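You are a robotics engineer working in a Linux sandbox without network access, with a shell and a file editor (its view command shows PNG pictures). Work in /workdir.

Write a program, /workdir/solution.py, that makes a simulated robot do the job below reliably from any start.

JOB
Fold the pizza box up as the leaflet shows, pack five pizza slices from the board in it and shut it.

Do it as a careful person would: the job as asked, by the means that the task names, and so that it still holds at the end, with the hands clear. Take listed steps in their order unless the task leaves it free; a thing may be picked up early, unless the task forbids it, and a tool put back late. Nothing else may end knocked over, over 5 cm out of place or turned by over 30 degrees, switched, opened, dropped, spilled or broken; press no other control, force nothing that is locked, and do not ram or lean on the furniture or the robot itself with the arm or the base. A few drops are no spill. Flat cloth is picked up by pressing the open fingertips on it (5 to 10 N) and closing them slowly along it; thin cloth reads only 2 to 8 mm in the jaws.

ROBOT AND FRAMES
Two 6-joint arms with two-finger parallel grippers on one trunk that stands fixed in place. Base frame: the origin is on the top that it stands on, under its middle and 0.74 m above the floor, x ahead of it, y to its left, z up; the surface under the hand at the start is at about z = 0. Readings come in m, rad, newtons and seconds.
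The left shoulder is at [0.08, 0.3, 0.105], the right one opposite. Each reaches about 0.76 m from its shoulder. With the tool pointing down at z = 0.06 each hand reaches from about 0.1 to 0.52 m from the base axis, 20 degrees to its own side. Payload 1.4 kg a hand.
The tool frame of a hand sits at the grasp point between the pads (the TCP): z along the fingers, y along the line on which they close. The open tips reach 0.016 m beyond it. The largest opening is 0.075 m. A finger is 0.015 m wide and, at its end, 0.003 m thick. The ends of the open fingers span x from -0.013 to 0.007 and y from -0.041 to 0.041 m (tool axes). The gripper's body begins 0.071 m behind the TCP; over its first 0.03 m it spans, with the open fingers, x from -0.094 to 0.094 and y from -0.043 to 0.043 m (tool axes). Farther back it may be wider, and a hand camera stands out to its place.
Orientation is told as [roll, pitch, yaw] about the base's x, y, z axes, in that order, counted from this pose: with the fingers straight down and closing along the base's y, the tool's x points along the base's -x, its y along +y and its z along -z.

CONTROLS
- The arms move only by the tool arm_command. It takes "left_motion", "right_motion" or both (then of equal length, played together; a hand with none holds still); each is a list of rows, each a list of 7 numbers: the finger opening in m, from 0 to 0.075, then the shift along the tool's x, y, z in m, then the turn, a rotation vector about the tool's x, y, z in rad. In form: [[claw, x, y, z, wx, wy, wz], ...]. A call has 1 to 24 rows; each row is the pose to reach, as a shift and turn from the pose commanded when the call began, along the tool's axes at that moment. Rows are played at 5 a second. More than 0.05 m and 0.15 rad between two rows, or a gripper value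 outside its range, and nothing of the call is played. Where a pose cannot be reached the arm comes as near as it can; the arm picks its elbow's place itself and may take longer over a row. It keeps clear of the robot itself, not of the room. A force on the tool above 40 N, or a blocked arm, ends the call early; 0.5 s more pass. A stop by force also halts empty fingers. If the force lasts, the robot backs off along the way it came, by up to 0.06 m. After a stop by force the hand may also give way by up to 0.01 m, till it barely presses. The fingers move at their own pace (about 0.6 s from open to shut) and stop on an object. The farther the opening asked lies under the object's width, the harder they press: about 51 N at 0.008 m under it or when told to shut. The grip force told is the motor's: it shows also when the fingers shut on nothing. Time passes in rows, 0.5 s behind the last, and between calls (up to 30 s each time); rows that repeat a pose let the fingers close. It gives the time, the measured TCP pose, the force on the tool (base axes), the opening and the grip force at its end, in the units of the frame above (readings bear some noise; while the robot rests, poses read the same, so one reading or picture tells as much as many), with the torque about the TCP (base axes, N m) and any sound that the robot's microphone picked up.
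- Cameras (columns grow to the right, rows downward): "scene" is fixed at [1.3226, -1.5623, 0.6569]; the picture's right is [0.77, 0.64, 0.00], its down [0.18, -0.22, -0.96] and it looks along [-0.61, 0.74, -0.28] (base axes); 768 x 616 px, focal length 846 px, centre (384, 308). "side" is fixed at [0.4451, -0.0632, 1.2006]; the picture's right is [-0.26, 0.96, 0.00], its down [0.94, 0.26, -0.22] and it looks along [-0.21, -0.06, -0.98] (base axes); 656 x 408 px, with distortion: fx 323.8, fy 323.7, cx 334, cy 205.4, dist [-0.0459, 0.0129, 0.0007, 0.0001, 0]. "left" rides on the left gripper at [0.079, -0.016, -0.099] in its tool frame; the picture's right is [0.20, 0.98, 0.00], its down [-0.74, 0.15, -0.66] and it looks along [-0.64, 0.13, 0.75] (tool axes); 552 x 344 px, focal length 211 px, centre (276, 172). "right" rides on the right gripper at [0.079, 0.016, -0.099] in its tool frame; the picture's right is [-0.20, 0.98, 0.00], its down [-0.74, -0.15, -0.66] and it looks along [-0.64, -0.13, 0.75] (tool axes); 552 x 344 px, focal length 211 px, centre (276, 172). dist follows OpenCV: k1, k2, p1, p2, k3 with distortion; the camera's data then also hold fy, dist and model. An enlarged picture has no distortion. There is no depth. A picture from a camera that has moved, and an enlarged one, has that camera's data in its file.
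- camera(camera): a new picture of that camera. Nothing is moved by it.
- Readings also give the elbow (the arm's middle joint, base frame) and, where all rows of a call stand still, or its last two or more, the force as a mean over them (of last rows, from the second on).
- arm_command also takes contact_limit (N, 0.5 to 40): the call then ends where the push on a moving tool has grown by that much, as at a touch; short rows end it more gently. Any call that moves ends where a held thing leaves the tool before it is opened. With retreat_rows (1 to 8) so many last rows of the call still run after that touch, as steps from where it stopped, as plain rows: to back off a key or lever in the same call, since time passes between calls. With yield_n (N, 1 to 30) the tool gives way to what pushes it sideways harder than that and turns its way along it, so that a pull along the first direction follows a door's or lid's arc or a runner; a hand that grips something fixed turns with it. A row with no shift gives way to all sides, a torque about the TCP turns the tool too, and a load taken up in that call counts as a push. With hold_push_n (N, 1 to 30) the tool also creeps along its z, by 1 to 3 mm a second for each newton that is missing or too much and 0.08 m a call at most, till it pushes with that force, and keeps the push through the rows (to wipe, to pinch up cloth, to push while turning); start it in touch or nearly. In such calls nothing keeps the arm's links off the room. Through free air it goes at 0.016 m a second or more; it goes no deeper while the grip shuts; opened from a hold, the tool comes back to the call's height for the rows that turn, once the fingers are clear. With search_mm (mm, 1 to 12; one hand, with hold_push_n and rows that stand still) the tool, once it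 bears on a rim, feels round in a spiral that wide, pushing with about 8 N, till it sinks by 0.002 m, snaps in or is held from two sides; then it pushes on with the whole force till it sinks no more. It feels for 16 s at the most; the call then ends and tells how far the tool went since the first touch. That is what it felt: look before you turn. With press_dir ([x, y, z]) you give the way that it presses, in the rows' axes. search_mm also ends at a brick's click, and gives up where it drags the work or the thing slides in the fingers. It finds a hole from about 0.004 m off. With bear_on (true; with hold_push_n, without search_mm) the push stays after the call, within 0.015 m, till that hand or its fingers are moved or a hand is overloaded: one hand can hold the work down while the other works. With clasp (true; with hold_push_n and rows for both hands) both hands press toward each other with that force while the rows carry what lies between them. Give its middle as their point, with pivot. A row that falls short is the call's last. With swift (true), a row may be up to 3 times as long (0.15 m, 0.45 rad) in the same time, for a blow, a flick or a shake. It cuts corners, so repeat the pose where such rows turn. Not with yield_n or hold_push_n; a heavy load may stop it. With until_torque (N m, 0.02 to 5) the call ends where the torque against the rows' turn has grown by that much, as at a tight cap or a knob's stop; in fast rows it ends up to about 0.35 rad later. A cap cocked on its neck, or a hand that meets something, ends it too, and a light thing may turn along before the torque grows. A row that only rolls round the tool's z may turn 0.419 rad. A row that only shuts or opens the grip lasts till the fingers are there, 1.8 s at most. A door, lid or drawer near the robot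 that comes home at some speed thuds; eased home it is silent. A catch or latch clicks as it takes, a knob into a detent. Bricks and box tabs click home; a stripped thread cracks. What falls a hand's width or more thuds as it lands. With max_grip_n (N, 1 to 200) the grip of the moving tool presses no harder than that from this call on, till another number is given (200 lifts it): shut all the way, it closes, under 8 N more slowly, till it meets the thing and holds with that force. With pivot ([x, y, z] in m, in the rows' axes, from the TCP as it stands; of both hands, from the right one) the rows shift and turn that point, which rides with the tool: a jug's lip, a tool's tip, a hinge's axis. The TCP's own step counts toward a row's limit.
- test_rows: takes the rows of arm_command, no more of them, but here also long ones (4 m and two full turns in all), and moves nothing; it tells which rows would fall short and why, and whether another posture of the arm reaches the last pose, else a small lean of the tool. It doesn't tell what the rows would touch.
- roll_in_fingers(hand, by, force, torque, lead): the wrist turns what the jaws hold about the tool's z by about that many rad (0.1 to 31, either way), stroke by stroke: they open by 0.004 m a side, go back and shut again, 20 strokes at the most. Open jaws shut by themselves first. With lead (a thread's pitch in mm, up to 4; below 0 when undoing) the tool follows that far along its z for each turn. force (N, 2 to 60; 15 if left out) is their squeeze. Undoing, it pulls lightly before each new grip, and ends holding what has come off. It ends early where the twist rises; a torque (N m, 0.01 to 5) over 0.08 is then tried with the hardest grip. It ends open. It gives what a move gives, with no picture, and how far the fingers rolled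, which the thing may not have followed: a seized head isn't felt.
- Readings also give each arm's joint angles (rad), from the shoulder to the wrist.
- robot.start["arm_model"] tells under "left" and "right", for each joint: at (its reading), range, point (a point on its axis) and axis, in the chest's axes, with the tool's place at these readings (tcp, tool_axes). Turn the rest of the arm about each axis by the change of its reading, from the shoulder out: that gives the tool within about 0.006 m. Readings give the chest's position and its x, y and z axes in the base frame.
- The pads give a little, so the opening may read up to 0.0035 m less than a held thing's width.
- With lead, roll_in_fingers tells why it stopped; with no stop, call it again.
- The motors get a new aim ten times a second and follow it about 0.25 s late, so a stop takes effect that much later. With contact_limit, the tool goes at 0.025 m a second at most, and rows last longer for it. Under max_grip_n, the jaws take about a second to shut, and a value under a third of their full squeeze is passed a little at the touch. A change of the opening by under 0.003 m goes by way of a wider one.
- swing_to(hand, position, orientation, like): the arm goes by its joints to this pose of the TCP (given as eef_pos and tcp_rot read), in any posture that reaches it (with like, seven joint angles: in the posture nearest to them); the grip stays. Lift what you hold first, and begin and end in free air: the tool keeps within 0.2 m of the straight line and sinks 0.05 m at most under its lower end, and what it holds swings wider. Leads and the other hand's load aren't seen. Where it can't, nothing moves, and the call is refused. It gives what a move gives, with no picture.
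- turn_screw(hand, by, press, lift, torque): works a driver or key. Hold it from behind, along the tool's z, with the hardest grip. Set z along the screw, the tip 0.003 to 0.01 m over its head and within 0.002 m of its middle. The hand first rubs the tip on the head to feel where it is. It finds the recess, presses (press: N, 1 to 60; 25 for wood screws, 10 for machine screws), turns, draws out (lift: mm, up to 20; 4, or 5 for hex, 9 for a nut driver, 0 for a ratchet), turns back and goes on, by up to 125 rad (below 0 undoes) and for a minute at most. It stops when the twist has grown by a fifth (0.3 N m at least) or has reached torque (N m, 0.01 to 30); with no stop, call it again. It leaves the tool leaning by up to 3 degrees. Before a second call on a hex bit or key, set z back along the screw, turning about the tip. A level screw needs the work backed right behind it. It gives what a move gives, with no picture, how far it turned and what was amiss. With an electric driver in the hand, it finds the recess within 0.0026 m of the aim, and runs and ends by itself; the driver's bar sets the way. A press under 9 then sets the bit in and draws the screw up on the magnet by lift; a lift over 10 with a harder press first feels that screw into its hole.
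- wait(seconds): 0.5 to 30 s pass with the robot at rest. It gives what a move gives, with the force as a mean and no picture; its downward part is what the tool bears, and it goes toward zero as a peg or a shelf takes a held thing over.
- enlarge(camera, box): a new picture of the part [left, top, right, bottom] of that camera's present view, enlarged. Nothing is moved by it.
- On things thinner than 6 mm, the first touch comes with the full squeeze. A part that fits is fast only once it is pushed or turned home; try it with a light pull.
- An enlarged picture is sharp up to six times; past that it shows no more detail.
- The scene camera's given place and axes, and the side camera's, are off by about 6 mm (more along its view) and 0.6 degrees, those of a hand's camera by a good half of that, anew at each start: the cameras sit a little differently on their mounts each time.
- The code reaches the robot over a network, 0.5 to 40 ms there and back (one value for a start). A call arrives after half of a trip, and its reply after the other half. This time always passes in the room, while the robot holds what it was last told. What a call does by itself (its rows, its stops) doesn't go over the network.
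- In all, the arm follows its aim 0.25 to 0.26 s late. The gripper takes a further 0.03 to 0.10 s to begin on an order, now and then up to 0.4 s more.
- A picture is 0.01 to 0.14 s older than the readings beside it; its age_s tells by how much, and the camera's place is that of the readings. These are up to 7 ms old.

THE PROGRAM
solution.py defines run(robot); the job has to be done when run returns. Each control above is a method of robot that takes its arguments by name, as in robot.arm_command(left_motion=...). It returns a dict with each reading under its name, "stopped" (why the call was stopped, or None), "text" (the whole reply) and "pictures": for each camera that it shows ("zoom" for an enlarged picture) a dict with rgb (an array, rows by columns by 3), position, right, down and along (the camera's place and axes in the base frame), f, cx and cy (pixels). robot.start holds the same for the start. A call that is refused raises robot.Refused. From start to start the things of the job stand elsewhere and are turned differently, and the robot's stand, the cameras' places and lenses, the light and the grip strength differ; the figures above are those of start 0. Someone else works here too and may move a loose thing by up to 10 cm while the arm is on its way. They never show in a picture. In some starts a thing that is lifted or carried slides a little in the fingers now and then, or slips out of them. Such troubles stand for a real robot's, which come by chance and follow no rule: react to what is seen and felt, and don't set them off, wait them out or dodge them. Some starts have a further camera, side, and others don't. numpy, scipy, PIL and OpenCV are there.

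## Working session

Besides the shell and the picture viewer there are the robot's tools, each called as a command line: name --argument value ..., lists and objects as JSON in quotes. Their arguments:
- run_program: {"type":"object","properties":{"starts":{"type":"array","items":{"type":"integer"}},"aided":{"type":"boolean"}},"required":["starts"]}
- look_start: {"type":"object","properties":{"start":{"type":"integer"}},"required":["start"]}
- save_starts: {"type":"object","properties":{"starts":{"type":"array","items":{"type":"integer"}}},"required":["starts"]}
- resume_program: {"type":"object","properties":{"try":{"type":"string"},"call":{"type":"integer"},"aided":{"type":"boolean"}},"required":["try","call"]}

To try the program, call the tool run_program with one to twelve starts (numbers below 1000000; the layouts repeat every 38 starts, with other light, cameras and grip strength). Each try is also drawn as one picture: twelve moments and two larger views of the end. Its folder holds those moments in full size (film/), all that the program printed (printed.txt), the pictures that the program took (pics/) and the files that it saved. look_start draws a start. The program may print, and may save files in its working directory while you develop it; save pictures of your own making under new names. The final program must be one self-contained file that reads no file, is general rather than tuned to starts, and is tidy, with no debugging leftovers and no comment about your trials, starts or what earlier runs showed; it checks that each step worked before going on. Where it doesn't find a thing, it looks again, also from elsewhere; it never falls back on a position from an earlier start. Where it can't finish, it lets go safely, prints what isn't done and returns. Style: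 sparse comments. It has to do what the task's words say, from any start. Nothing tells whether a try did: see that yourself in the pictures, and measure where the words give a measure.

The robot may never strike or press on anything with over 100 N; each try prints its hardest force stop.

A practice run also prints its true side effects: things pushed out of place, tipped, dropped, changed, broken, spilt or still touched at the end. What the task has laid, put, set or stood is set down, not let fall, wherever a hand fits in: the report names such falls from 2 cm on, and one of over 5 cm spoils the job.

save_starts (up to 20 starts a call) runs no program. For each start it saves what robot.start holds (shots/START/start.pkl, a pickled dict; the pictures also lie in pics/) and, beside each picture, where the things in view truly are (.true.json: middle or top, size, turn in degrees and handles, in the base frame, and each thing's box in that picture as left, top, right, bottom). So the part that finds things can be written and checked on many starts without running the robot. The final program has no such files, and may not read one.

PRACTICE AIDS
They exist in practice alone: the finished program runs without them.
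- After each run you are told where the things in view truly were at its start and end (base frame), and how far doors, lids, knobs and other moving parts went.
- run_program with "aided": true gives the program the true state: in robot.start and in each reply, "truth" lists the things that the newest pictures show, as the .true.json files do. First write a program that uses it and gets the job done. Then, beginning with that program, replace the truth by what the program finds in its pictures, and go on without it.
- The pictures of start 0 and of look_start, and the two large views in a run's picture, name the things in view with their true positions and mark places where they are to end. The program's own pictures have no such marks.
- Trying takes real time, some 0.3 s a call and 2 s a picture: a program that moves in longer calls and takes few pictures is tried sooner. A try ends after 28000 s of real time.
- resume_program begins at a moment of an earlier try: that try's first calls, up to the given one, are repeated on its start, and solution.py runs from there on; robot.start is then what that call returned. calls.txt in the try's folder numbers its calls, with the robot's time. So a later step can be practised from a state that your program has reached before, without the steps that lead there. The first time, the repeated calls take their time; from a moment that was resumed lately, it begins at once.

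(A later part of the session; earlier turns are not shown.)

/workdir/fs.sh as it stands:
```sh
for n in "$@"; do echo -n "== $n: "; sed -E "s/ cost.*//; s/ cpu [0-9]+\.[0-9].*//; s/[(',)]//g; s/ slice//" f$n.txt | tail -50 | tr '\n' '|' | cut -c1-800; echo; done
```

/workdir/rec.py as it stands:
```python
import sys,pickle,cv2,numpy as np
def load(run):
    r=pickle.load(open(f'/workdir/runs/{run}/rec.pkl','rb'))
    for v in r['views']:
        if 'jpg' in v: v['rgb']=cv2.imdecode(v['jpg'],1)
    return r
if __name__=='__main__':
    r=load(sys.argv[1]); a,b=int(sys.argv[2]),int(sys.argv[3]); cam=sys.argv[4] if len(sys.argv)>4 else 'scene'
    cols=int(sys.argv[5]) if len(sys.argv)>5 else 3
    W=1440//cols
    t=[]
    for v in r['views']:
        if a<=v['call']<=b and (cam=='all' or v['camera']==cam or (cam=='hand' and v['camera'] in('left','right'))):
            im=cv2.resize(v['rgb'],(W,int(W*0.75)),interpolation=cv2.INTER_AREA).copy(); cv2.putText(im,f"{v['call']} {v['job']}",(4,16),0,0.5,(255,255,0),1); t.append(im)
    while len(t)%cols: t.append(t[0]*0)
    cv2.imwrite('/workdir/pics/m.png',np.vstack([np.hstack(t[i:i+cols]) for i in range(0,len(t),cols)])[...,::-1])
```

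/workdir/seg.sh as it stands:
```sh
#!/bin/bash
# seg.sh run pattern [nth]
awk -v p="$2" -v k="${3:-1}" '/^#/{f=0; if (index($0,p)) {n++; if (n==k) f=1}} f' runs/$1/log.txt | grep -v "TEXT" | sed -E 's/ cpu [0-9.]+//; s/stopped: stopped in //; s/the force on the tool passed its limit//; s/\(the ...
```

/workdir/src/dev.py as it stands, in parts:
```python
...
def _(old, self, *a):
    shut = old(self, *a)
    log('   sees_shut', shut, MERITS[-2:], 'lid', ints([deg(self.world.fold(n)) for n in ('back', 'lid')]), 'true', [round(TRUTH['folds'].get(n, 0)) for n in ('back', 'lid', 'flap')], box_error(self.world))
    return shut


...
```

```bash
cd /workdir && cp -r src old/src_052 && for n in 65; do grep -v TEXT runs/052_start$n/log.txt | grep -E "^#|SNAG|look|STUCK|study|  to |hold|variant" | cut -c1-150 | tail -32; done; echo; grep -v TEXT runs/052_start64/log.txt | grep -E "^#|SNAG|look|STUCK|  to " | cut -c1-150 | tail -16; echo; for d in runs/052_start*; do grep -A4 "floor " $d/log.txt | grep -E "floor |look" | cut -c1-60 | tr '\n' ' '; grep -E "follow|sees_shut" $d/log.txt | sed -E 's/ true.*//; s/ err.*//; s/sees_shut//; s/  +/ /g' | head -9 | tr '\n' ';'; echo " <$(basename $d) $(grep -c no_side $d/log.txt)"; done
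```

```text
variant 4 {'no_side': 1, 'limit': 1600} /workdir/runs/052_start65
   study ri 
   look 386,-363,93 err 6,-4,-0 ->  
# ('pry', 'side-') right cost 0.2 call 40 t=77 cpu 7
   study risc side-:16/1.00
   look 388,-363,93 err 6,-4,-0 -> side-=16 
# ('pry', 'side-') right cost 0.0 call 50 t=91 cpu 7
   study risc side-:37/1.00
   look 377,-367,94 err 7,-4,0 -> side-=37 
# ('drag', 'box') for ('pry', 'side+') call 60 t=103 cpu 8
   to r floor 377,-267,164
  hold r tip=-1,-4,0 w=74 e=0,0,-0 F=1,-3,20 g=0 
   study risc LOST
   study riscri LOST
   study riscririsc LOST
   study scririscle LOST
   study ririscleri LOST
STUCK the box was lost from sight

   look 254,116,73 err -2,-1,0 -> rim=27 
# ('raise', 'front') left cost 0.0 call 265 t=497 cpu 80
   look 254,118,73 err -2,1,0 -> front=34 rim=22 
# ('lock', 'front') left cost 0.7 call 279 t=523 cpu 89
   look 257,115,75 err -1,0,-0 -> back=11 ear+=90 ear-=90 front=89 inner=96 lid=-10 rim=86 side+=90 side-=90 WRONG back:11~-2
# ('drag', 'box') for ('pry', 'wing+') call 298 t=569 cpu 90
SNAG no place for the box
# ('drag', 'box') for ('pry', 'wing+') call 298 t=569 cpu 95
SNAG no place for the box
# ('drag', 'box') for ('pry', 'wing+') call 298 t=569 cpu 99
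SNAG no place for the box
# ('drag', 'box') for ('pry', 'wing+') call 298 t=569 cpu 104
SNAG no place for the box
# ('drag', 'box') for ('pry', 'wing+') call 298 t=569 cpu 110
SNAG no place for the box
STUCK the step "pry wing+" did not succeed

   to r floor 172,5,-43  follow 577 moved 6,2,-2 lid 89,59,74; True [311, 823] lid 88,91; True [315, 905] lid 88,93; True [0, 981] lid 87,93; <052_start58 0
 follow 467 moved 5,1,-0 lid 87,61,75; True [352, 861] lid 88,90; True [255, 1145] lid 88,93; True [71, 1210] lid 88,92; <052_start59 0
 <052_start60 1
   to r floor 309,-301,355    look 293,-292,4 err -1,-0,0 ->    follow 505 moved 9,3,-1 lid 86,62,75; True [232, 796] lid 88,91; True [270, 1294] lid 88,92; True [0, 1284] lid 88,92; <052_start61 0
 follow 533 moved 13,3,-1 lid 87,59,71; True [276, 1059] lid 88,90; True [230, 1313] lid 89,91; True [31, 1359] lid 89,91; <052_start62 0
   to l floor 268,-70,297  <052_start64 1
   to r floor 377,-267,164  <052_start65 1
 follow 452 moved 8,2,-0 lid 87,59,74; True [225, 938] lid 88,90; True [342, 1186] lid 89,91; True [0, 1244] lid 89,91; <052_start80 0
   to r floor 278,-308,8    look 266,-308,8 err 4,-2,0 ->    follow 454 moved 7,-2,1 lid 88,59,72; True [399, 950] lid 88,90; True [419, 1327] lid 88,93; True [90, 1363] lid 88,92; <052_start84 0
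   to r floor 352,-299,429  follow 487 moved 6,1,-1 lid 88,59,84; False [100, 175] lid 87,72; follow 357 moved 36,-7,5 lid 80,64,46; False [0, 242] lid 85,73; follow 134 moved -5,-0,-0 lid 101,76,58; False [0, 410] lid 85,73; follow 0 moved 0,0,0 lid 86,61,54; False [0, 450] lid 85,73; follow 2 moved 0,0,-0 lid 86,61,14; <052_start89 1
   to r floor 373,-260,-2    look 354,-252,-11 err -4,-1,0 ->    follow 643 moved 5,1,-1 lid 88,59,78; True [298, 1129] lid 88,90; True [252, 1326] lid 89,91; True [0, 1355] lid 89,91; <052_start91 0
 follow 205 moved 11,1,1 lid 87,61,72; True [269, 785] lid 87,91; True [234, 938] lid 87,93; True [1, 1009] lid 87,93; <052_start94 0
```

```bash
cd /workdir && grep -v TEXT runs/052_start60/log.txt | awk '/pry., .inner/{f=1} f' | grep -E "^#|SNAG|look|STUCK|  to " | sed -E 's/ cpu [0-9]+//' | cut -c1-130; ./seg.sh 052_start60 "# ('lock" 1
```

```text
# ('pry', 'inner') right cost 0.0 call 216 t=379
   look 329,-224,74 err -1,0,0 -> rim=15 
# ('pry', 'inner') right cost 0.0 call 228 t=399
   look 325,-238,74 err -2,1,0 -> inner=3 rim=29 
# ('raise', 'front') left cost 0.0 call 238 t=411
   look 324,-238,74 err -3,1,0 -> front=30 
# ('lock', 'front') left cost 1.7 call 250 t=429
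SNAG the card does not yield
   look 316,-244,76 err -2,2,0 -> ear+=93 front=51 inner=59 rim=44 WRONG ear+:93~84
# ('lock', 'front') left cost 1.7 call 286 t=518
SNAG the card does not yield
   look 322,-258,79 err -2,1,0 -> ear+=85 front=15 heel+=85 inner=52 rim=46 side+=75 WRONG inner:52~68
# ('raise', 'front') left cost 0.0 call 310 t=583
   look 322,-258,79 err -2,1,0 -> inner=37 rim=39 WRONG ear+:85~72 inner:37~55 rim:39~24
# ('raise', 'front') left cost 0.0 call 325 t=606
   look 322,-258,79 err -2,1,0 ->  WRONG ear+:85~72 inner:36~55 rim:40~24
# ('raise', 'front') left cost 0.0 call 334 t=618
   look 322,-258,79 err -2,1,0 ->  WRONG ear+:85~72 inner:36~54 rim:39~23
# ('drag', 'box') for ('raise', 'front') call 343 t=630
   to r  302,-158,99
   look 303,-159,100 err -3,1,0 -> ear+=72 WRONG inner:36~54 rim:39~23
# ('tuck', 'ear+') left cost 0.4 call 351 t=658
   look 303,-159,99 err -3,1,0 -> ear+=88 side+=78 WRONG inner:36~54
# ('raise', 'front') left cost 0.0 call 364 t=687
   look 302,-159,99 err -4,1,0 ->  WRONG inner:35~53 rim:39~23
# ('raise', 'front') left cost 0.0 call 378 t=712
   look 302,-159,99 err -4,1,0 ->  WRONG inner:38~56 rim:40~25
# ('raise', 'front') left cost 0.3 call 386 t=724
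   look 303,-159,99 err -3,1,0 ->  WRONG inner:35~53 rim:40~23
# ('raise', 'front') left cost 0.0 call 394 t=735
   look 303,-159,99 err -2,1,0 ->  WRONG inner:37~56 rim:41~24
STUCK the step "raise front" did not succeed
# ('lock', 'front') left cost 1.7 call 250 t=429
  hold r tip=-30,-127,24 w=2 e=-0,0,0 F=1,2,0 g=54 box=326,-239,2 74 t0 side-=88
   check 1 moved -0,-4,1 err -1,-3,1
  l tip=215,74,33 w=56 e=0,0,-1 F=1,-1,2 g=0 box=325,-239,2 74 t0 
  l tip=74,67,83 w=56 e=-5,0,-1 F=-0,5,-2 g=0 box=323,-243,2 76 t0 ear+=88 ear-=89 front=84 inner=6 rim=49 side+=81
  l tip=57,69,56 w=56 e=-3,1,-0 F=1,2,4 g=0 ear+=98 front=90 inner=13 rim=71 side+=86
  l tip=57,69,42 w=56 e=-2,1,-0 F=1,4,3 g=0 ear+=94 rim=89 side+=89
  l tip=60,72,19 w=46 e=0,1,-0 F=1,0,5 g=33 box=324,-242,2 75 t0 ear+=89 front=84 inner=98 rim=32 side+=87
   row 5 (left hand): the held thing left the tool; the commanded pose is now the measured one
  l tip=65,72,10 w=29 e=-1,1,1 F=0,-1,-1 g=1 box=323,-243,2 76 t0 front=89 inner=109 rim=49
  l tip=70,74,11 w=8 e=-2,1,2 F=-2,8,-2 g=54 box=323,-245,2 76 t1 inner=120 rim=59
  l tip=71,72,11 w=8 e=-1,1,-1 F=0,6,-2 g=54 box=323,-245,4 75 t1 inner=117 rim=63
  l tip=71,76,4 w=9 e=-1,2,-1 F=-1,5,3 g=11 box=321,-244,2 75 t0 rim=64
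  l tip=70,74,10 w=9 e=-1,2,-0 F=-1,5,-2 g=27 box=323,-246,5 75 t1 rim=62
   row 9 (left hand): the held thing left the tool; the commanded pose is now the measured one
  l tip=70,76,3 w=11 e=-1,2,0 F=-0,2,6 g=7 box=322,-247,2 75 t0 inner=112 rim=65
  l tip=73,77,3 w=8 e=-0,2,-0 F=-1,3,8 g=54 box=322,-245,3 75 t1 inner=116
  l tip=72,76,4 w=9 e=-0,2,-0 F=0,4,4 g=12 box=322,-245,2 75 t1 
SNAG the card does not yield
   study lesc front:50/1.00 side+:84/1.00 ear+:90/0.00 side-:82/1.00 ear-:87/0.99
   study lescle front:50/1.00 side+:84/1.00 ear+:90/0.00 side-:82/1.00 ear-:87/0.97
   study lesclele front:50/1.00 side+:84/1.00 ear+:90/0.00 side-:82/1.00 ear-:87/0.98
   study lescleleri front:51/1.00 side+:83/1.00 ear+:93/0.08 side-:82/1.00 ear-:87/1.00
   look 316,-244,76 err -2,2,0 -> ear+=93 front=51 inner=59 rim=44 WRONG ear+:93~84
```

```bash
cd /workdir && ./seg.sh 052_start60 "# ('lock" 2 | grep -v study; grep -n "heard" runs/052_start60/log.txt | head; python3 rec.py 052_start60 278 310 all 4; for d in runs/04[789]_start* runs/052_start*; do awk -v d=$(basename $d) '/^#/{if(f)printf "%s:%d/%s ", c, n, r; f=0} /^# \(.lock/{f=1;n=0;c=$6;r="ok"} f&&/tip=/&&/w=([0-9]|1[0-3]) /&&!/hold/{n++} f&&/^SNAG/{r="FAIL"} END{printf "<%s | ", substr(d,2,2) substr(d,10)}' $d/log.txt; done
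```

```text
# ('lock', 'front') left cost 1.7 call 286 t=518
  hold r tip=-30,-127,23 w=2 e=-0,1,-0 F=-3,2,-0 g=54 box=316,-245,2 76 t0 ear+=84 ear-=86 front=52 inner=67 rim=35 side+=84
   check 1 moved 0,1,0 err -1,2,1
  l tip=119,73,71 w=56 e=0,1,-1 F=1,-0,2 g=0 box=317,-245,2 76 t0 
  l tip=91,86,43 w=55 e=3,3,-3 F=-1,14,16 g=0 box=323,-272,2 85 t0 ear+=96 ear-=88 front=39 inner=72 rim=54 side+=89 side-=92
  l tip=74,83,26 w=50 e=3,3,-1 F=-0,3,3 g=0 box=321,-261,2 81 t0 ear+=112 ear-=106 front=29 inner=103 rim=58 side+=84 side-=90
  l tip=74,84,26 w=50 e=3,3,-1 F=-1,3,2 g=0 
   row 7 (left hand): the held thing left the tool; the commanded pose is now the measured one
  l tip=79,82,20 w=40 e=5,2,-1 F=0,3,0 g=0 box=321,-263,2 81 t0 ear+=104 ear-=91 front=27 inner=110 rim=67
  l tip=83,82,18 w=29 e=3,2,0 F=-3,4,15 g=22 box=322,-264,2 81 t0 ear+=85 ear-=89 inner=114 rim=70
  l tip=85,80,24 w=19 e=2,1,2 F=-4,6,22 g=53 box=321,-264,2 81 t0 front=34 inner=121 rim=62
  l tip=85,78,23 w=16 e=0,1,3 F=-2,9,21 g=54 box=324,-267,2 81 t1 inner=125 rim=58
   row 4 (left hand): the held thing left the tool; the commanded pose is now the measured one
  l tip=81,77,7 w=0 e=1,2,-1 F=-1,8,16 g=27 box=327,-270,2 82 t1 ear-=86 front=1 inner=118 rim=65 side+=82 side-=92
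  l tip=54,70,10 w=0 e=-6,2,-0 F=-1,5,-0 g=27 box=324,-259,2 79 t0 ear+=114 front=14 inner=68 rim=33 side+=78
  l tip=58,74,2 w=0 e=-4,3,-0 F=-1,3,10 g=27 box=324,-260,2 79 t0 
  l tip=58,74,2 w=0 e=-4,3,-1 F=-1,4,11 g=27 box=324,-261,2 79 t0 ear+=112
  l tip=59,75,3 w=0 e=-4,3,-1 F=0,3,7 g=27 box=324,-260,2 79 t0 
SNAG the card does not yield
   look 322,-258,79 err -2,1,0 -> ear+=85 front=15 heel+=85 inner=52 rim=46 side+=75 WRONG inner:52~68
0.6:1/ok <470 | 0.4:1/ok <4710 | 0.8:1/ok <4712 | 0.2:1/ok <4714 | 1.3:1/ok <4717 | 0.8:1/ok <4719 | 0.8:1/ok <472 | 0.4:1/ok <473 | 0.2:1/ok <4744 | 0.0:1/ok <475 | <478 | 0.0:0/FAIL 0.4:0/FAIL 0.0:0/FAIL <479 | 0.7:0/FAIL 0.7:1/ok <4839 | 2.0:3/ok <4842 | 0.7:2/FAIL <4845 | 2.1:1/ok <4846 | 1.9:2/ok <4847 | 0.2:2/ok <4848 | 0.0:2/ok <4849 | <4851 | 0.4:2/ok <4853 | 0.7:2/ok <4854 | 1.1:1/FAIL <4855 | 0.9:2/ok <4856 | 0.4:2/ok <4920 | 1.1:2/ok <4921 | 1.7:2/ok <4922 | <4923 | 2.0:3/ok <4924 | 0.7:2/ok <4925 | 0.2:2/ok <4926 | <4927 | 1.7:2/ok <4942 | 1.9:3/ok <4947 | 1.9:1/ok <4951 | 0.9:2/ok <4956 | 0.9:2/ok <5258 | 1.1:3/ok <5259 | 1.7:7/FAIL 1.7:5/FAIL <5260 | 1.9:2/FAIL <5261 | 1.9:1/ok <5262 | 0.7:1/ok <5264 | <5265 | 1.7:2/ok <5280 | 1.9:2/ok <5284 | 2.0:2/ok <5289 | 1.7:2/ok <5291 | 1.3:2/ok <5294 | 
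```

View /workdir/pics/m.png

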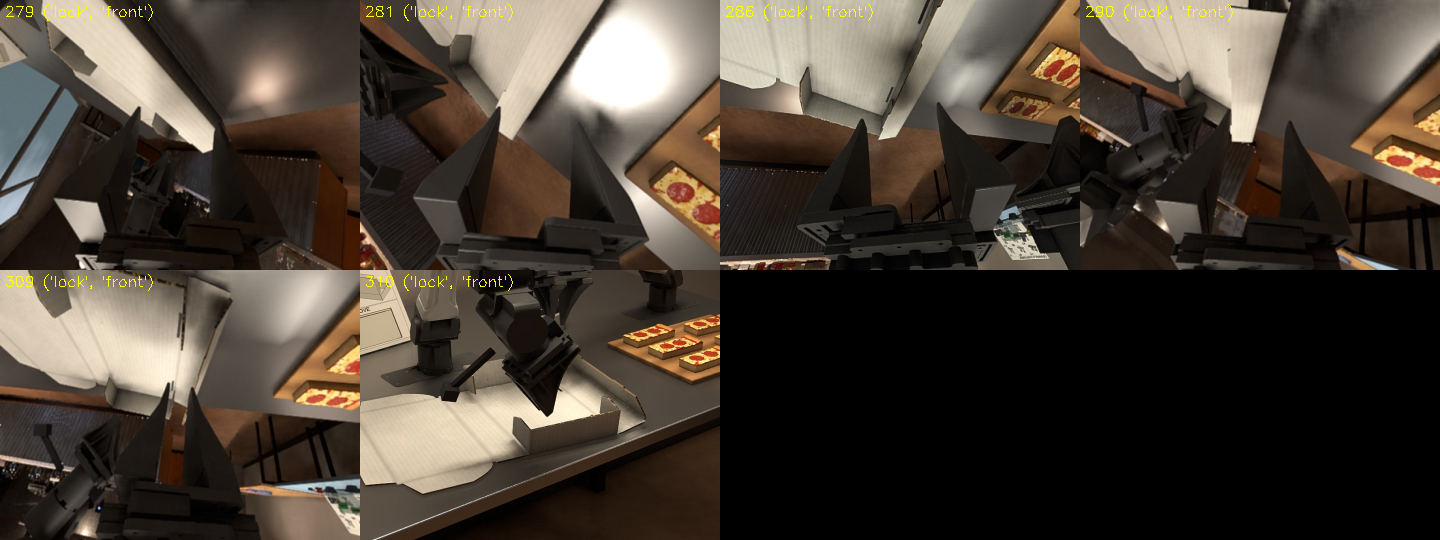

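```bash
cd /workdir && wc -l src/*.py && cat src/ops.py
```

```text
    31 src/body.py
   112 src/card.py
    10 src/dbg.py
   253 src/dev.py
    19 src/e17.py
    20 src/e18.py
    11 src/e19.py
    30 src/e20.py
    63 src/e21.py
    47 src/e22.py
    85 src/geom.py
   108 src/jobs.py
    96 src/kin.py
   428 src/ops.py
   334 src/packer.py
   552 src/plan.py
   160 src/rig.py
   252 src/sight.py
    37 src/site.py
   106 src/space.py
   404 src/world.py
  3158 total


# The ways to work the card, all in the box's frame. Angles are in degrees here.
WIDTH = {'side': 0.0492, 'wing': 0.0411, 'flap': 0.0413, 'inner': 0.0537}
PLACES = {'side': (0, -0.04, 0.04), 'wing': (-0.215, -0.235, -0.195), 'flap': (0, -0.04, 0.04, -0.08, 0.08),
          'inner': (0, -0.035, 0.035, -0.07, 0.07)}


def kind(name):
    return name.rstrip('+-')


def sign(name):
    return -1 if name[-1] == '-' else 1


def frames_at(angles):
    return panel_frames({name: rad(a) for name, a in angles.items()})


def span(a, b, step):
    return np.linspace(a, b, 2 + int(abs(b - a) / step))


def toward(angle):
    return vec(math.cos(rad(angle)), 0, math.sin(rad(angle)))


def behind(edge, spot, normal):
    """Where a fingertip has to be to bear on a panel at the spot, or with its pad on the panel's edge."""
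    return spot - max(0, (spot - edge) @ normal) * normal


class Move:
    """Steps played in one go, which leave these angles. With feel, a touch-down. With aside, the other hand goes to these places.
    With pinches, card has to be in the jaws at the end. With sight, the box is then located anew."""

    def __init__(self, *steps, feel=None, aside=(), pinches=False, sight=False, leaves=None, **options):
        self.steps, self.leaves, self.options = steps, leaves or {}, options
        self.feel, self.aside, self.pinches, self.sight = feel, aside, pinches, sight


class Until:
    """Runs of moves, played one after another till the robot passes the test. A stop by force only ends its run."""

    def __init__(self, test, *runs):
        self.test, self.runs, self.aside = test, runs, ()
        self.steps = [step for move in runs[0] for step in move.steps]


def yields(limit):
    return lambda rig, hand: rig.now[hand + '_force'][2] < limit


class Way:
    """One way to do a job: its moves, what speaks against it, the spots that need the table under them, and the card's sweep."""

    def __init__(self, *moves, cost=0.0, ground=(), sweep=(), hands=HANDS, pitch=None, line=0.0):
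        self.hands, self.pitch, self.line = hands, pitch, line
        self.moves, self.cost, self.ground, self.sweep = moves, cost, np.reshape(ground, (-1, 3)), np.reshape(sweep, (-1, 4))
        self.steps = [s for m in moves for s in m.steps]
        self.Ts = np.array([s.T for s in self.steps])
        self.spans = np.array([s.span for s in self.steps])

    def company(self):
        """For each place of the other hand, the numbers of the steps that this one is at meanwhile."""
        out, place, n = collections.defaultdict(list), STOP, 0
        for move in self.moves:
            for place in move.aside:
                out[place].append(n - 1)
            out[place] += range(n, n + len(move.steps))
            n += len(move.steps)
        return out


def outline_balls(angles, names, radius):
    frames = frames_at(angles)
    points = [apply(frames[n], np.insert(MARK_XY[MARK_PANEL == NAMES.index(n)][::4], 2, 0, 1)) for n in names]
    return np.insert(np.vstack(points), 3, radius, 1)


@functools.cache
def panel_sweep(name):
    names = [n + name[-1] for n in ('ear', 'heel')] if kind(name) == 'side' else [name]
    return np.vstack([outline_balls({name: a}, names, 0.002) for a in (30, 60, 100, 140)])


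class Crease:
    """A place on a crease that lies on the table, with one fingertip inside of it and one outside."""

    def __init__(self, name, s, flip):
        panel = PANELS['rim' if name == 'inner' else name]
        self.along, self.out = panel['axis'], np.cross(Z, panel['axis'])
        self.point = panel['point'] * (1, 1, 0) + s * np.abs(self.along)
        self.width, self.flip = WIDTH[kind(name)], flip

    def step(self, inside, roll, width, jaw=None, press=0, lift=0.0, push=0):
        anchor = self.point - inside * self.out + (THICK + lift) * Z
        R = turn(self.along, rad(roll)) @ axes(-Z, self.flip * self.out)
        return Step(tip_pose(anchor, R, -self.flip * width / 2), width if jaw is None else jaw, -press * Z - push * self.out, anchor, width)

    def across(self, inside, roll, bite):
        s = min(0.99, (inside * math.sin(rad(roll)) + bite) / self.width)
        return inside * math.cos(rad(roll)) + self.width * math.sqrt(1 - s * s)


def lever(name, s, flip, rest, dip, top=48):
    """One fingertip pins the card inside the crease; the other squeezes the panel's edge and rolls it up."""
    c = Crease(name, s, flip)
    bite = c.width * math.sin(rad(max(0, rest)))
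    inside = min(0.028, 0.07 - c.width * math.cos(rad(rest)))
    first = np.interp(rest, (3, 12), (-dip, -0.5))
    press, grip = (OPT.get('press', 25), OPT.get('grip', 16)) if rest < 12 else (22, 13)

    def rolled(roll):
        r = max(0, roll)
        return c.step(inside, roll, c.across(inside, roll, bite), 0, press * np.interp(r, (4, 20, 48), (1, 0.72, 0.6)), 0.003 * math.sin(rad(r)), 6 - r / 10)

    last = c.across(inside, top, bite)
    return Way(Move(c.step(inside, first, OPEN, lift=0.02 + bite)),
               Move(c.step(inside, first, OPEN), feel=(0, -flip * OPEN / 2, TIP)),
               Move(c.step(inside, first, OPEN, press=press)),
               Move(rolled(first), rest=2, max_grip_n=grip),
               Move(*map(rolled, np.r_[np.arange(first, 9, OPT.get('rate', 3))[1:], np.linspace(9, top, OPT.get('late', 7))]), rest=1),
               Move(c.step(inside, top, last, OPEN, 3), c.step(inside, top - 10, OPEN, lift=0.004), c.step(inside, 15, OPEN, lift=0.01),
                    c.step(0.014, 15, OPEN, lift=0.058)),
               cost=abs(dip - 3.3) / 4, ground=[c.point - inside * c.out, c.point + c.width * c.out], sweep=panel_sweep(name))


def press_over(name, s, flip, rest, top, roll):
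    """One fingertip pins the card; the other presses a raised panel nearly flat, so that it springs back to upright."""
    c = Crease(name, s, flip)
    inside = min(c.width - 0.006, 0.067 - c.width * math.cos(rad(rest)))
    most = min(top, roll + deg(math.acos((OPT.get('spare', 0.0) - inside * math.cos(rad(roll))) / c.width)))
    bite = c.width * math.sin(rad(rest))
    first, last = c.across(inside, roll, bite), inside * math.sin(rad(most)) / math.sin(rad(most - roll)) + 0.001

    def at(r, width, press):
        return c.step(inside, r, width, press=press, lift=0.003 * math.sin(rad(r)))

    return Way(Move(c.step(inside, 0, OPEN, lift=0.02 + bite)),
               Move(c.step(inside, 0, OPEN), feel=(0, -flip * OPEN / 2, TIP)),
               Move(at(0, c.across(inside, 0, bite), 12), *[at(r, c.across(inside, r, bite), 18 - r / 8) for r in span(0, roll, 7)[1:]],
                    *[at(roll, w, 12) for w in span(first, last, 0.005)[1:]], max_grip_n=OPT.get('crush', 25), rest=OPT.get('linger', 24)),
               Move(*[at(roll * (1 - k), last + k * (0.066 - last), 6) for k in np.linspace(0, 1, 10)[1:]],
                    c.step(inside - 0.008, 0, OPEN, lift=0.005), c.step(inside - 0.008, 0, OPEN, lift=c.width + 0.012),
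                    leaves={name: sprung(most - 14)}),
               cost=(top - most) / 20 + roll / 100, ground=[c.point - inside * c.out], sweep=panel_sweep(name))


def flatten(name, s, flip, rest, top):
    """One fingertip pins the card beyond a raised panel's reach; the other lays the panel flat, so that it springs back to square."""
    c = Crease(name, s, flip)
    inside = min(c.width + 0.004, 0.068 - c.width * math.cos(rad(rest)))

    def outer(angle, share):
        return vec(inside, 0, -THICK / 2) + THICK / 2 * toward(angle - 90) + share * c.width * toward(angle)

    def at(angle, press, share=1.0):
        roll = share * min(deg(math.atan2(*outer(a, 0.7)[::-2])) for a in (angle, angle - 25))
        tip = outer(angle, 0) @ toward(angle - 90) / math.sin(rad(angle - roll))
        return c.step(inside, roll, max(tip, outer(angle, 1) @ toward(roll)), press=press, lift=0.003 * math.sin(rad(roll)))

    return Way(Move(c.step(inside, 0, OPEN, lift=0.015 + c.width)),
               Move(c.step(inside, 0, OPEN), feel=(0, -flip * OPEN / 2, TIP)),
               Move(*[at(rest, 14, k) for k in (0, 0.5)], *[at(a, np.interp(a, (120, 165), (14, 20))) for a in span(rest, top, 7)],
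                    max_grip_n=30, rest=5),
               Move(*[at(a, 8) for a in span(top, 75, 15)[1:]], at(70, 4, 0.5), c.step(inside - 0.008, 0, OPEN, lift=0.005),
                    c.step(inside - 0.008, 0, OPEN, lift=c.width + 0.012), leaves={name: sprung(top)}),
               ground=[c.point - inside * c.out], sweep=panel_sweep(name))


def sprung(angle):
    """Where a crease comes to rest after it was bent this far."""
    return 0.59 * (angle - 15)


def turn_ear(name, flip, lean, side, now, top):
    """Pinches an ear from above and turns it in past square, so that it springs back to square."""
    end, out = np.sign(PANELS[name]['point'][0]), sign(name)
    R = turn(Z, rad(lean)) @ axes(-out * Y, flip * Z)
    grip = tip_pose(vec(end * (0.1198 if R[0, 0] * end > 0 else 0.1108), out * 0.161, THICK / 2), R)

    def at(angle, jaw=0.0, lift=0.0, wall=np.clip(side, 78, 82)):
        T = frames_at({'side' + name[-1]: wall, name: angle})[name] @ grip
        return Step(shifted(T, -lift * T[:3, 2]), jaw, span=max(jaw, THICK))

    rest = max(now, 0.55 * top)
    return Way(Move(at(now, 0.04, 0.035, side)),
               Move(at(now, 0.04, 0, side), rest=1),
               Move(at(now, 0, 0, side), rest=4, max_grip_n=OPT.get('pinch', 40), pinches=True),
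               Move(*map(at, span(now, top, 8)), rest=OPT.get('dwell', 6), leaves={name: top}),
               Move(*map(at, span(top, rest, 8)[1:]), at(rest, 0.025), at(rest, 0.025), at(rest, 0.025, 0.04), leaves={name: rest}),
               cost=abs(lean) / 40)


FINGER_EDGE = np.vstack([np.linspace((x0, 0, 0), (x1, 0, -0.048), 25) for x0, x1 in ((0.0065, 0.007), (-0.004, -0.052))])


def tuck(name, flip, pitch, side, now, top):
    """The inner finger sweeps an ear round. Then the jaws squeeze it against its side wall, so that it springs back to square."""
    end, out = np.sign(PANELS[name]['point'][0]), sign(name)
    R = turn(Y, rad(pitch)) @ axes(-Z, flip * out * Y)
    edge = FINGER_EDGE @ R.T
    lead = (-end * edge[edge[:, 2] < 0.019, 0]).max()
    arm, wall, first = 0.03, 0.1265 + 0.042 * math.cos(rad(side)), min(now, 75) - 25

    def at(ahead, inner, outer, lift=0.0, push=0.0):
        tip = vec(end * (0.0758 + ahead + lead), out * inner, 0.028 + lift)
        return Step(tip_pose(tip, R, -flip * (outer - inner) / 2), outer - inner, -out * push * Y)

    def sweep(e, lift=0.0, hinge=None):
        radius = np.interp(e, (0, 60, 115), (0.044 - 0.6 * lead, 0.042, arm))
        hinge = hinge or np.interp(e, (first, first + 35, 115), (wall + 0.008, 0.131, 0.128))
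        c, s = math.cos(rad(e)), math.sin(rad(e))
        inner = hinge - radius * s
        outer = max(inner + 0.02, np.interp(e, (95, 125), (wall + 0.013, 0.134)))
        return at(radius * c + 0.0015 * s, inner, outer, lift, np.interp(e, (5, 25, 50, 75), (0, 2, 2, 0)) * (now < 20))

    jaw = THICK + arm * math.tan(rad(180 - top))
    squeeze = [at(-arm, 0.106 + k * (0.022 - jaw), 0.132 - 0.004 * k) for k in np.linspace(0, 1, 4)]
    return Way(Move(sweep(first, 0.036)),
               Move(sweep(first), *map(sweep, span(first, 125, 11)[1:]), squeeze[0], pace=0.015, rest=1, max_grip_n=OPT.get('nip', 15)),
               Move(*squeeze[1:], rest=7, leaves={name: top}),
               Move(at(-arm, 0.104, wall + 0.01), at(-arm, 0.1, wall + 0.014), *map(sweep, (100, 80)), sweep(62, 0, wall + 0.008),
                    sweep(62, 0.036, wall + 0.008), pace=0.018, leaves={name: sprung(top)}),
               cost=0.8 + abs(pitch) / 50 + 60 * (lead - 0.007))


def wall_spot(front, curl, reach, s):
    """A spot on the outside of the inner wall."""
    bend = min(0.85 * curl, 45 + curl / 4)
    return apply(frames_at({'front': front, 'rim': bend, 'inner': curl - bend})['inner'], (0.1348 + reach, s, 0))


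def raise_front(s, flip, front, curl, tilt):
    """The shut fingers scoop the inner wall's edge up and swing it on round the front wall's crease."""
    R = axes(toward(270 - tilt), flip * toward(-tilt))

    def step(tip, push=0, up=0):
        return Step(tip_pose(tip, R, -flip * 0.003), 0, -push * X + up * Z)

    def swung(by):
        crease = vec(0.079, s, 0)
        return crease + turn(-Y, rad(by)) @ (tips[-1] - crease)

    edge, most = wall_spot(front, curl, 0.047, s), OPT.get('swing', 38)
    start = vec(edge[0] + 0.014, s, max(0.006 * math.sin(rad(tilt)), edge[2] - 0.022))
    tips = np.array([wall_spot(front + k * (41 - front), curl + k * max(0, 35 - curl), 0.047, s) for k in np.linspace(0, 1, 9)]) - (0.003, 0, 0.02)
    tips[:, 2] = np.maximum(tips[:, 2], start[2] + 0.001)
    return Way(Move(step(start + 0.04 * toward(90 - tilt) + 0.02 * Z)),
               Move(step(start), feel=(0, flip * 0.003, TIP) if start[2] < 0.0031 else None),
               Move(step(start + 0.001 * Z), *[step(tip, 5, 4 - k / 2) for k, tip in enumerate(tips)], pace=0.01, rest=1),
               Move(*[step(swung(by), 5) for by in span(0, most, 6)[1:]], pace=0.01, rest=6),
               Move(*[step(swung(by), max(0, by / 8)) for by in span(most, -10, 12)[1:]], step(swung(-10) + 0.035 * X + 0.01 * Z),
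                    step(swung(-10) + 0.04 * X + 0.04 * Z), pace=0.02, leaves={'front': 35}),
               cost=(30 - tilt) / 30, ground=[vec(0.07, s, 0), start])


def lock_front(s, flip, front, curl, tilt, slant):
    """The leading fingertip pushes the front wall against the held side and rides the inner wall over and down.
    Then the jaws pinch both walls and work the tabs over the floor till they click."""
    def step(tip, tilt, width, push=0, press=0, jaw=None):
        R = turn(toward(-tilt), rad(slant)) @ axes(toward(270 - tilt), flip * toward(-tilt))
        return Step(tip_pose(tip, R, -flip * width / 2), width if jaw is None else jaw, -push * X - press * Z, tip, width)

    def spot(f, c, reach=None):
        root, tip = wall_spot(f, c, 0, s), wall_spot(f, c, reach or np.interp(c, (100, 135), (0.03, 0.04)), s)
        return root + (tip - root) * (min(1, (0.077 - root[2]) / (tip[2] - root[2])) if tip[2] > 0.077 else 1)

    def pushing(f, off=0.0):
        lean = np.interp(f, (60, 88), (tilt, 0))
        tip = behind(wall_spot(f, curl, 0.048, s), spot(f, curl, 0.03 - 0.012 * bent), toward(193 - lean)) + (0.003 + off) * toward(90 * bent)
        return step(tip, lean, wide, *((0, 0) if off else (np.interp(f, (front, 90), (1, 5)) + 3 * bent, 12 * bent)))

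    def folding(c, f=90):
        c = max(c, curl + 12 * bent)
        tip, lean = spot(f, c) + np.interp(c, (60, 90), (0.002, 0)) * X, np.interp(c, (110, 150), (0, -5))
        width = min(wide, np.interp(c, (80, 100, 130), (0.06, 0.02, 0)) + (vec(0.0805, s, 0.052) - tip) @ toward(-lean))
        push = np.interp(c, (60, 120), (5, 3)) * np.interp(f, (85, 90), (0, 1))
        return step(tip, lean, width, push, np.interp(c, (min(curl, 55), 60, 120, 160), (2, 10, 10, 4)))

    def astride(z):
        return step(home - 0.012 * X + z * Z, 0, 0.034)

    def pinch(lean=0, press=0):
        return step(home, lean, 0.01, 2, press, 0)

    def rock(press, grip):
        return [Move(*[pinch(lean, press) for lean in (0, -15, -15, 5, 5, -15, -15, 5, 5, 0)], rest=1, max_grip_n=grip)]

    nearly, home = front > 75 and curl > 150, spot(90, 180)
    wide, bent, curl = 0.056, np.interp(curl, (55, 90), (0, 1)), min(curl, 120)
    front = min(front - 12 * (1 - bent), 55 + 25 * bent)
    start = pushing(front, 0.022)
    sweep = [(*wall_spot(90, c, 0.05, v), 0.006) for c in range(0, 180, 15) for v in np.linspace(-0.12, 0.12, 17)]
    down = [folding(c) for c in span(100, 135, 6)[1:]]
    ease = [folding(76, 88), folding(76, 88), *[folding(c, 85) for c in (76, 84, 92, 92, 80, 80, 88, 96, 100, 100)]]
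    folds = [Move(astride(0.06)), Move(astride(0), rest=1)] if nearly else [
        Move(Step(shifted(start.T, 0.04 * Z), wide)),
        Move(start, rest=1),
        Move(*map(pushing, span(front, 90, 6)), pace=0.008, rest=2, max_grip_n=200),
        Move(*map(folding, span(min(curl + 5, 70), 75, 6)), pace=0.005, rest=1),
        Until(yields(18), [Move(*map(folding, (80, 84, 88, 92, 92, 80, 80, 88, 96, 96, 84, 84, 92, 96, 100)), pace=0.005, rest=2)],
              *[[Move(*ease, pace=0.008, rest=2)]] * 3),
        Until(yields(20), [Move(*down, rest=1)], *[[Move(*ease, *down, pace=0.012, rest=1)]] * 3),
        Move(*map(folding, span(135, 160, 7)[1:]), rest=1)]
    return Way(*folds,
               Until(lambda rig, hand: rig.clicks >= 2, [Move(pinch(-5), rest=5)],
                     rock(0, 200), rock(8, 14), rock(0, 30), rock(10, 8), rock(10, 200), rock(8, 14)),
               Move(pinch(), *map(astride, (0, 0, 0, 0.06)), max_grip_n=200),
               cost=(20 - tilt) / 30 + abs(s) * 5 + abs(abs(slant) - OPT.get('slant', 0)) / OPT.get('sl', 20), ground=[vec(0.07, s, 0)], sweep=sweep)


# Where each slice is lowered across the box, and where it is then slid to, up to its neighbour.
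BERTHS = [(-0.078, -0.086), (-0.022, -0.044), (0.02, -0.002), (0.064, 0.04), (0.091, 0.083)]
PITCHES = (0, 15, -15, 28, -28)
# Slices are soft, and break at about twice this squeeze (N).
SOFT_GRIP = 4.5


def slice_grip(pitch, flip):
    return tip_pose(vec(0, 0, 0.009), axes(-Z, flip * X) @ turn(Y, rad(pitch)))


def lay_slice(berth, pitch, flip, hands):
    """Slides a slice up to the last one with the fingertips just above that, and lets it settle."""
    def at(v, lift, jaw=0.0):
        return Step(pose((-0.003, v, THICK + lift), turn(Z, math.pi / 2)) @ slice_grip(pitch, flip), jaw, span=max(jaw, 0.038))

    (first, last), low = BERTHS[berth], 0.012 if berth else 0.001
    return Way(Move(at(first, 0.07)),
               Move(at(first, 0.028), rest=1),
               Move(at(first, low), at(first, low), at(last, low), pace=0.006, rest=2),
               Move(*[at(last, low, 0.048)] * 3, at(last, 0.04, 0.048), at(last, 0.07, 0.048), pace=0.015),
               cost=abs(pitch) / 40, ground=[vec(0, last, 0)], hands=hands, pitch=pitch)


def lid_angles(total, rest=(0, 0)):
    """How the back wall's crease and the lid's share a turn, from where they rest."""
    lid = max(total - 89, rest[1] + 12 * np.clip((total - sum(rest)) / (101 - rest[0]), 0, 1) ** 2)
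    return {'back': total - lid, 'lid': lid}


@functools.cache
def lid_sweep(top):
    return np.vstack([outline_balls({**lid_angles(total), 'flap': 65, 'wing+': 88, 'wing-': 88}, ('lid', 'flap', 'wing+', 'wing-'), 0.002)
                      for total in span(12, top, 8)])


def raise_lid(wing, flip, first, top, pitches):
    """Pinches a wing lightly, so that it can turn in the fingers, and raises the back wall and the lid by it."""
    def at(total, jaw=0, back=0.0):
        pin = apply(frames_at({**lid_angles(total), wing: 93})[wing], (-0.213, sign(wing) * 0.15, THICK / 2))
        up = toward(90 - np.interp(total, (0, top), pitches))
        return Step(tip_pose(pin + (back - 0.009) * up, axes(-up + 0.05 * sign(wing) * Y, flip * Y)), jaw)

    rest = max(first, 0.5 * (top - 25))
    return Way(Move(at(first, 0.04, 0.04)),
               Move(at(first, 0.04), rest=1),
               Move(at(first), rest=4, max_grip_n=15, pinches=True),
               Move(*map(at, span(first, top, 6)[1:]), rest=6, leaves=lid_angles(top)),
               Move(*map(at, span(top, rest, 8)[1:]), at(rest, 0.036), at(rest, 0.036), at(rest, 0.036, 0.05), leaves={'back': rest, 'lid': 0}),
               cost=(95 - top) / 25 + abs(pitches[0]) / 100, sweep=lid_sweep(top))


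# Places of the other hand's shut fingers while the lid is shut: x and z of the tips, the tilt, and the push downward.
STOP, CLEAR = (0.0845, 0.03, 48, 0), (0.115, 0.035, 48, 0)
OVER = [(0.1, 0.066, 48, 0), (0.064, 0.064, 48, 0)]
AWAY = [(0.065, 0.06, 44, 0), (0.078, 0.07, 48, 0), (0.125, 0.075, 48, 0)]
AJAR, TUCKED, SHUT = {'back': 86, 'lid': 61}, {'back': 86, 'lid': 88, 'flap': 93}, {'back': 88, 'lid': 93, 'flap': 93}


def aside_step(T, x, z, tilt, press):
    R = turn(Y, rad(tilt) - math.atan2(-T[0, 2], -T[2, 2])) @ T[:3, :3]
    return Step(tip_pose(vec(x, apply(T, (0, 0, TIP))[1], z), R), 0, -press * Z)


def shoehorn(tilt, press):
    """The fingers bear on the front wall's top and reach down behind it, as a slide for the flap."""
    x, _, z = vec(0.0713, 0, 0.053) + 0.013 * toward(270 - tilt) + 0.0057 * toward(180 - tilt)
    return x, z, tilt, press


def shut_lid(s, flip, rest, flap, tilts, lean):
    """The rear finger swings the lid over. The other hand keeps the box from sliding, then leads the flap in behind the front wall."""
    def lid_spot(total, reach):
        return apply(frames_at(lid_angles(total, rest))['lid'], (-0.1282 - reach, s, 0))

    def pushing(total, force=2, jaw=OPEN, off=0.0):
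        tilt = np.interp(total, (40, 100, 155), tilts)
        R = turn(X, -flip * rad(lean)) @ turn(Y, -rad(tilt)) @ axes(-Z, flip * X)
        # The flap's tip must stay short of the front finger, or the lid wedges between the jaws.
        most = (0.061 - 0.041 * toward(180 - total - flap) @ toward(tilt)) / max(0.1, toward(180 - total) @ toward(tilt))
        reach = max(0.1495 - most, np.interp(total - rest[1], (60, 92), (0.123, 0.088)), np.interp(total, (95, 140), (0.088, 0.122)))
        rear = behind(lid_spot(total, 0.1495), lid_spot(total, reach), toward(tilt))
        rear -= np.interp(total, (0, 60), (0.012, 0)) * Z
        rear += max(0, 0.004 - rear[2]) * Z + off * toward(np.interp(total, (90, 150), (180, 110)))
        return Step(tip_pose(rear, R, -flip * jaw / 2), jaw, force * toward(90 - total), rear)

    def lower(*stages, pace=0.005, **options):
        return Move(*[pushing(total, force, 0.0) for total, force in stages], pace=pace, **options)

    def stays(angles):
        return lambda rig, hand: rig.sees_lid(angles, {'back': 85, 'lid': 73, 'flap': flap})

    first, rest = min(sum(rest), 145), np.minimum(rest, (60, 55))
    near = pushing(first, 0, off=0.022)
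    free = min(Space(card_slabs(np.eye(4), {**{n: rad(a) for n, a in lid_angles(t, rest).items()}, 'flap': rad(flap)}))
               .clearance(hand_balls(pushing(t).T, OPEN)[FINGERS:]).min() for t in span(max(first, 60), 160, 15))
    return Way(Move(Step(shifted(near.T, -0.05 * near.T[:3, 2]), OPEN)),
               Move(near, rest=1),
               Move(*map(pushing, span(first, max(first, 120), 6)), pace=0.018, leaves=lid_angles(120)),
               Move(*[pushing(t, 3) for t in span(max(first, 120), 148, 5)[1:]], pace=0.012, leaves=AJAR),
               Move(aside=[CLEAR]),
               Move(pushing(156, 3), *[pushing(163, 2, jaw) for jaw in span(OPEN, 0, 0.007)], pace=0.01, rest=1),
               lower((155, 2), (147, 2), pace=0.01, rest=1, sight=True),
               Move(aside=[*OVER, shoehorn(48, 5)], pace=0.012, rest=1),
               lower((150, 3)), Move(aside=[shoehorn(39, 5)], twist=0.06),
               lower((154, 3)), Move(aside=[shoehorn(30, 4)], twist=0.06),
               lower((160, 6), (167, 7), rest=1), Move(aside=[shoehorn(44, 2)], twist=0.08),
               lower((172, 6), rest=1), Move(aside=AWAY, pace=0.01),
               Until(stays(TUCKED), [lower((175, 4), (175, 4), (170, 0)), lower((157, 0), pace=0.01, rest=3)]),
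               Until(stays(SHUT), [lower((170, 0), pace=0.015), lower((180, 12), pace=0.004, rest=15),
                                   lower((180, 0), (175, 0), pace=0.003), lower((157, 0), pace=0.01, rest=3)]),
               Move(pushing(157, 0, 0.0, 0.03)),
               cost=abs(lean) / 40 + abs(s) * 8 + (25 - tilts[1]) / 40 + (100 * max(0, 0.015 - free) if free > 0.004 else np.inf),
               sweep=lid_sweep(160), line=s)
```

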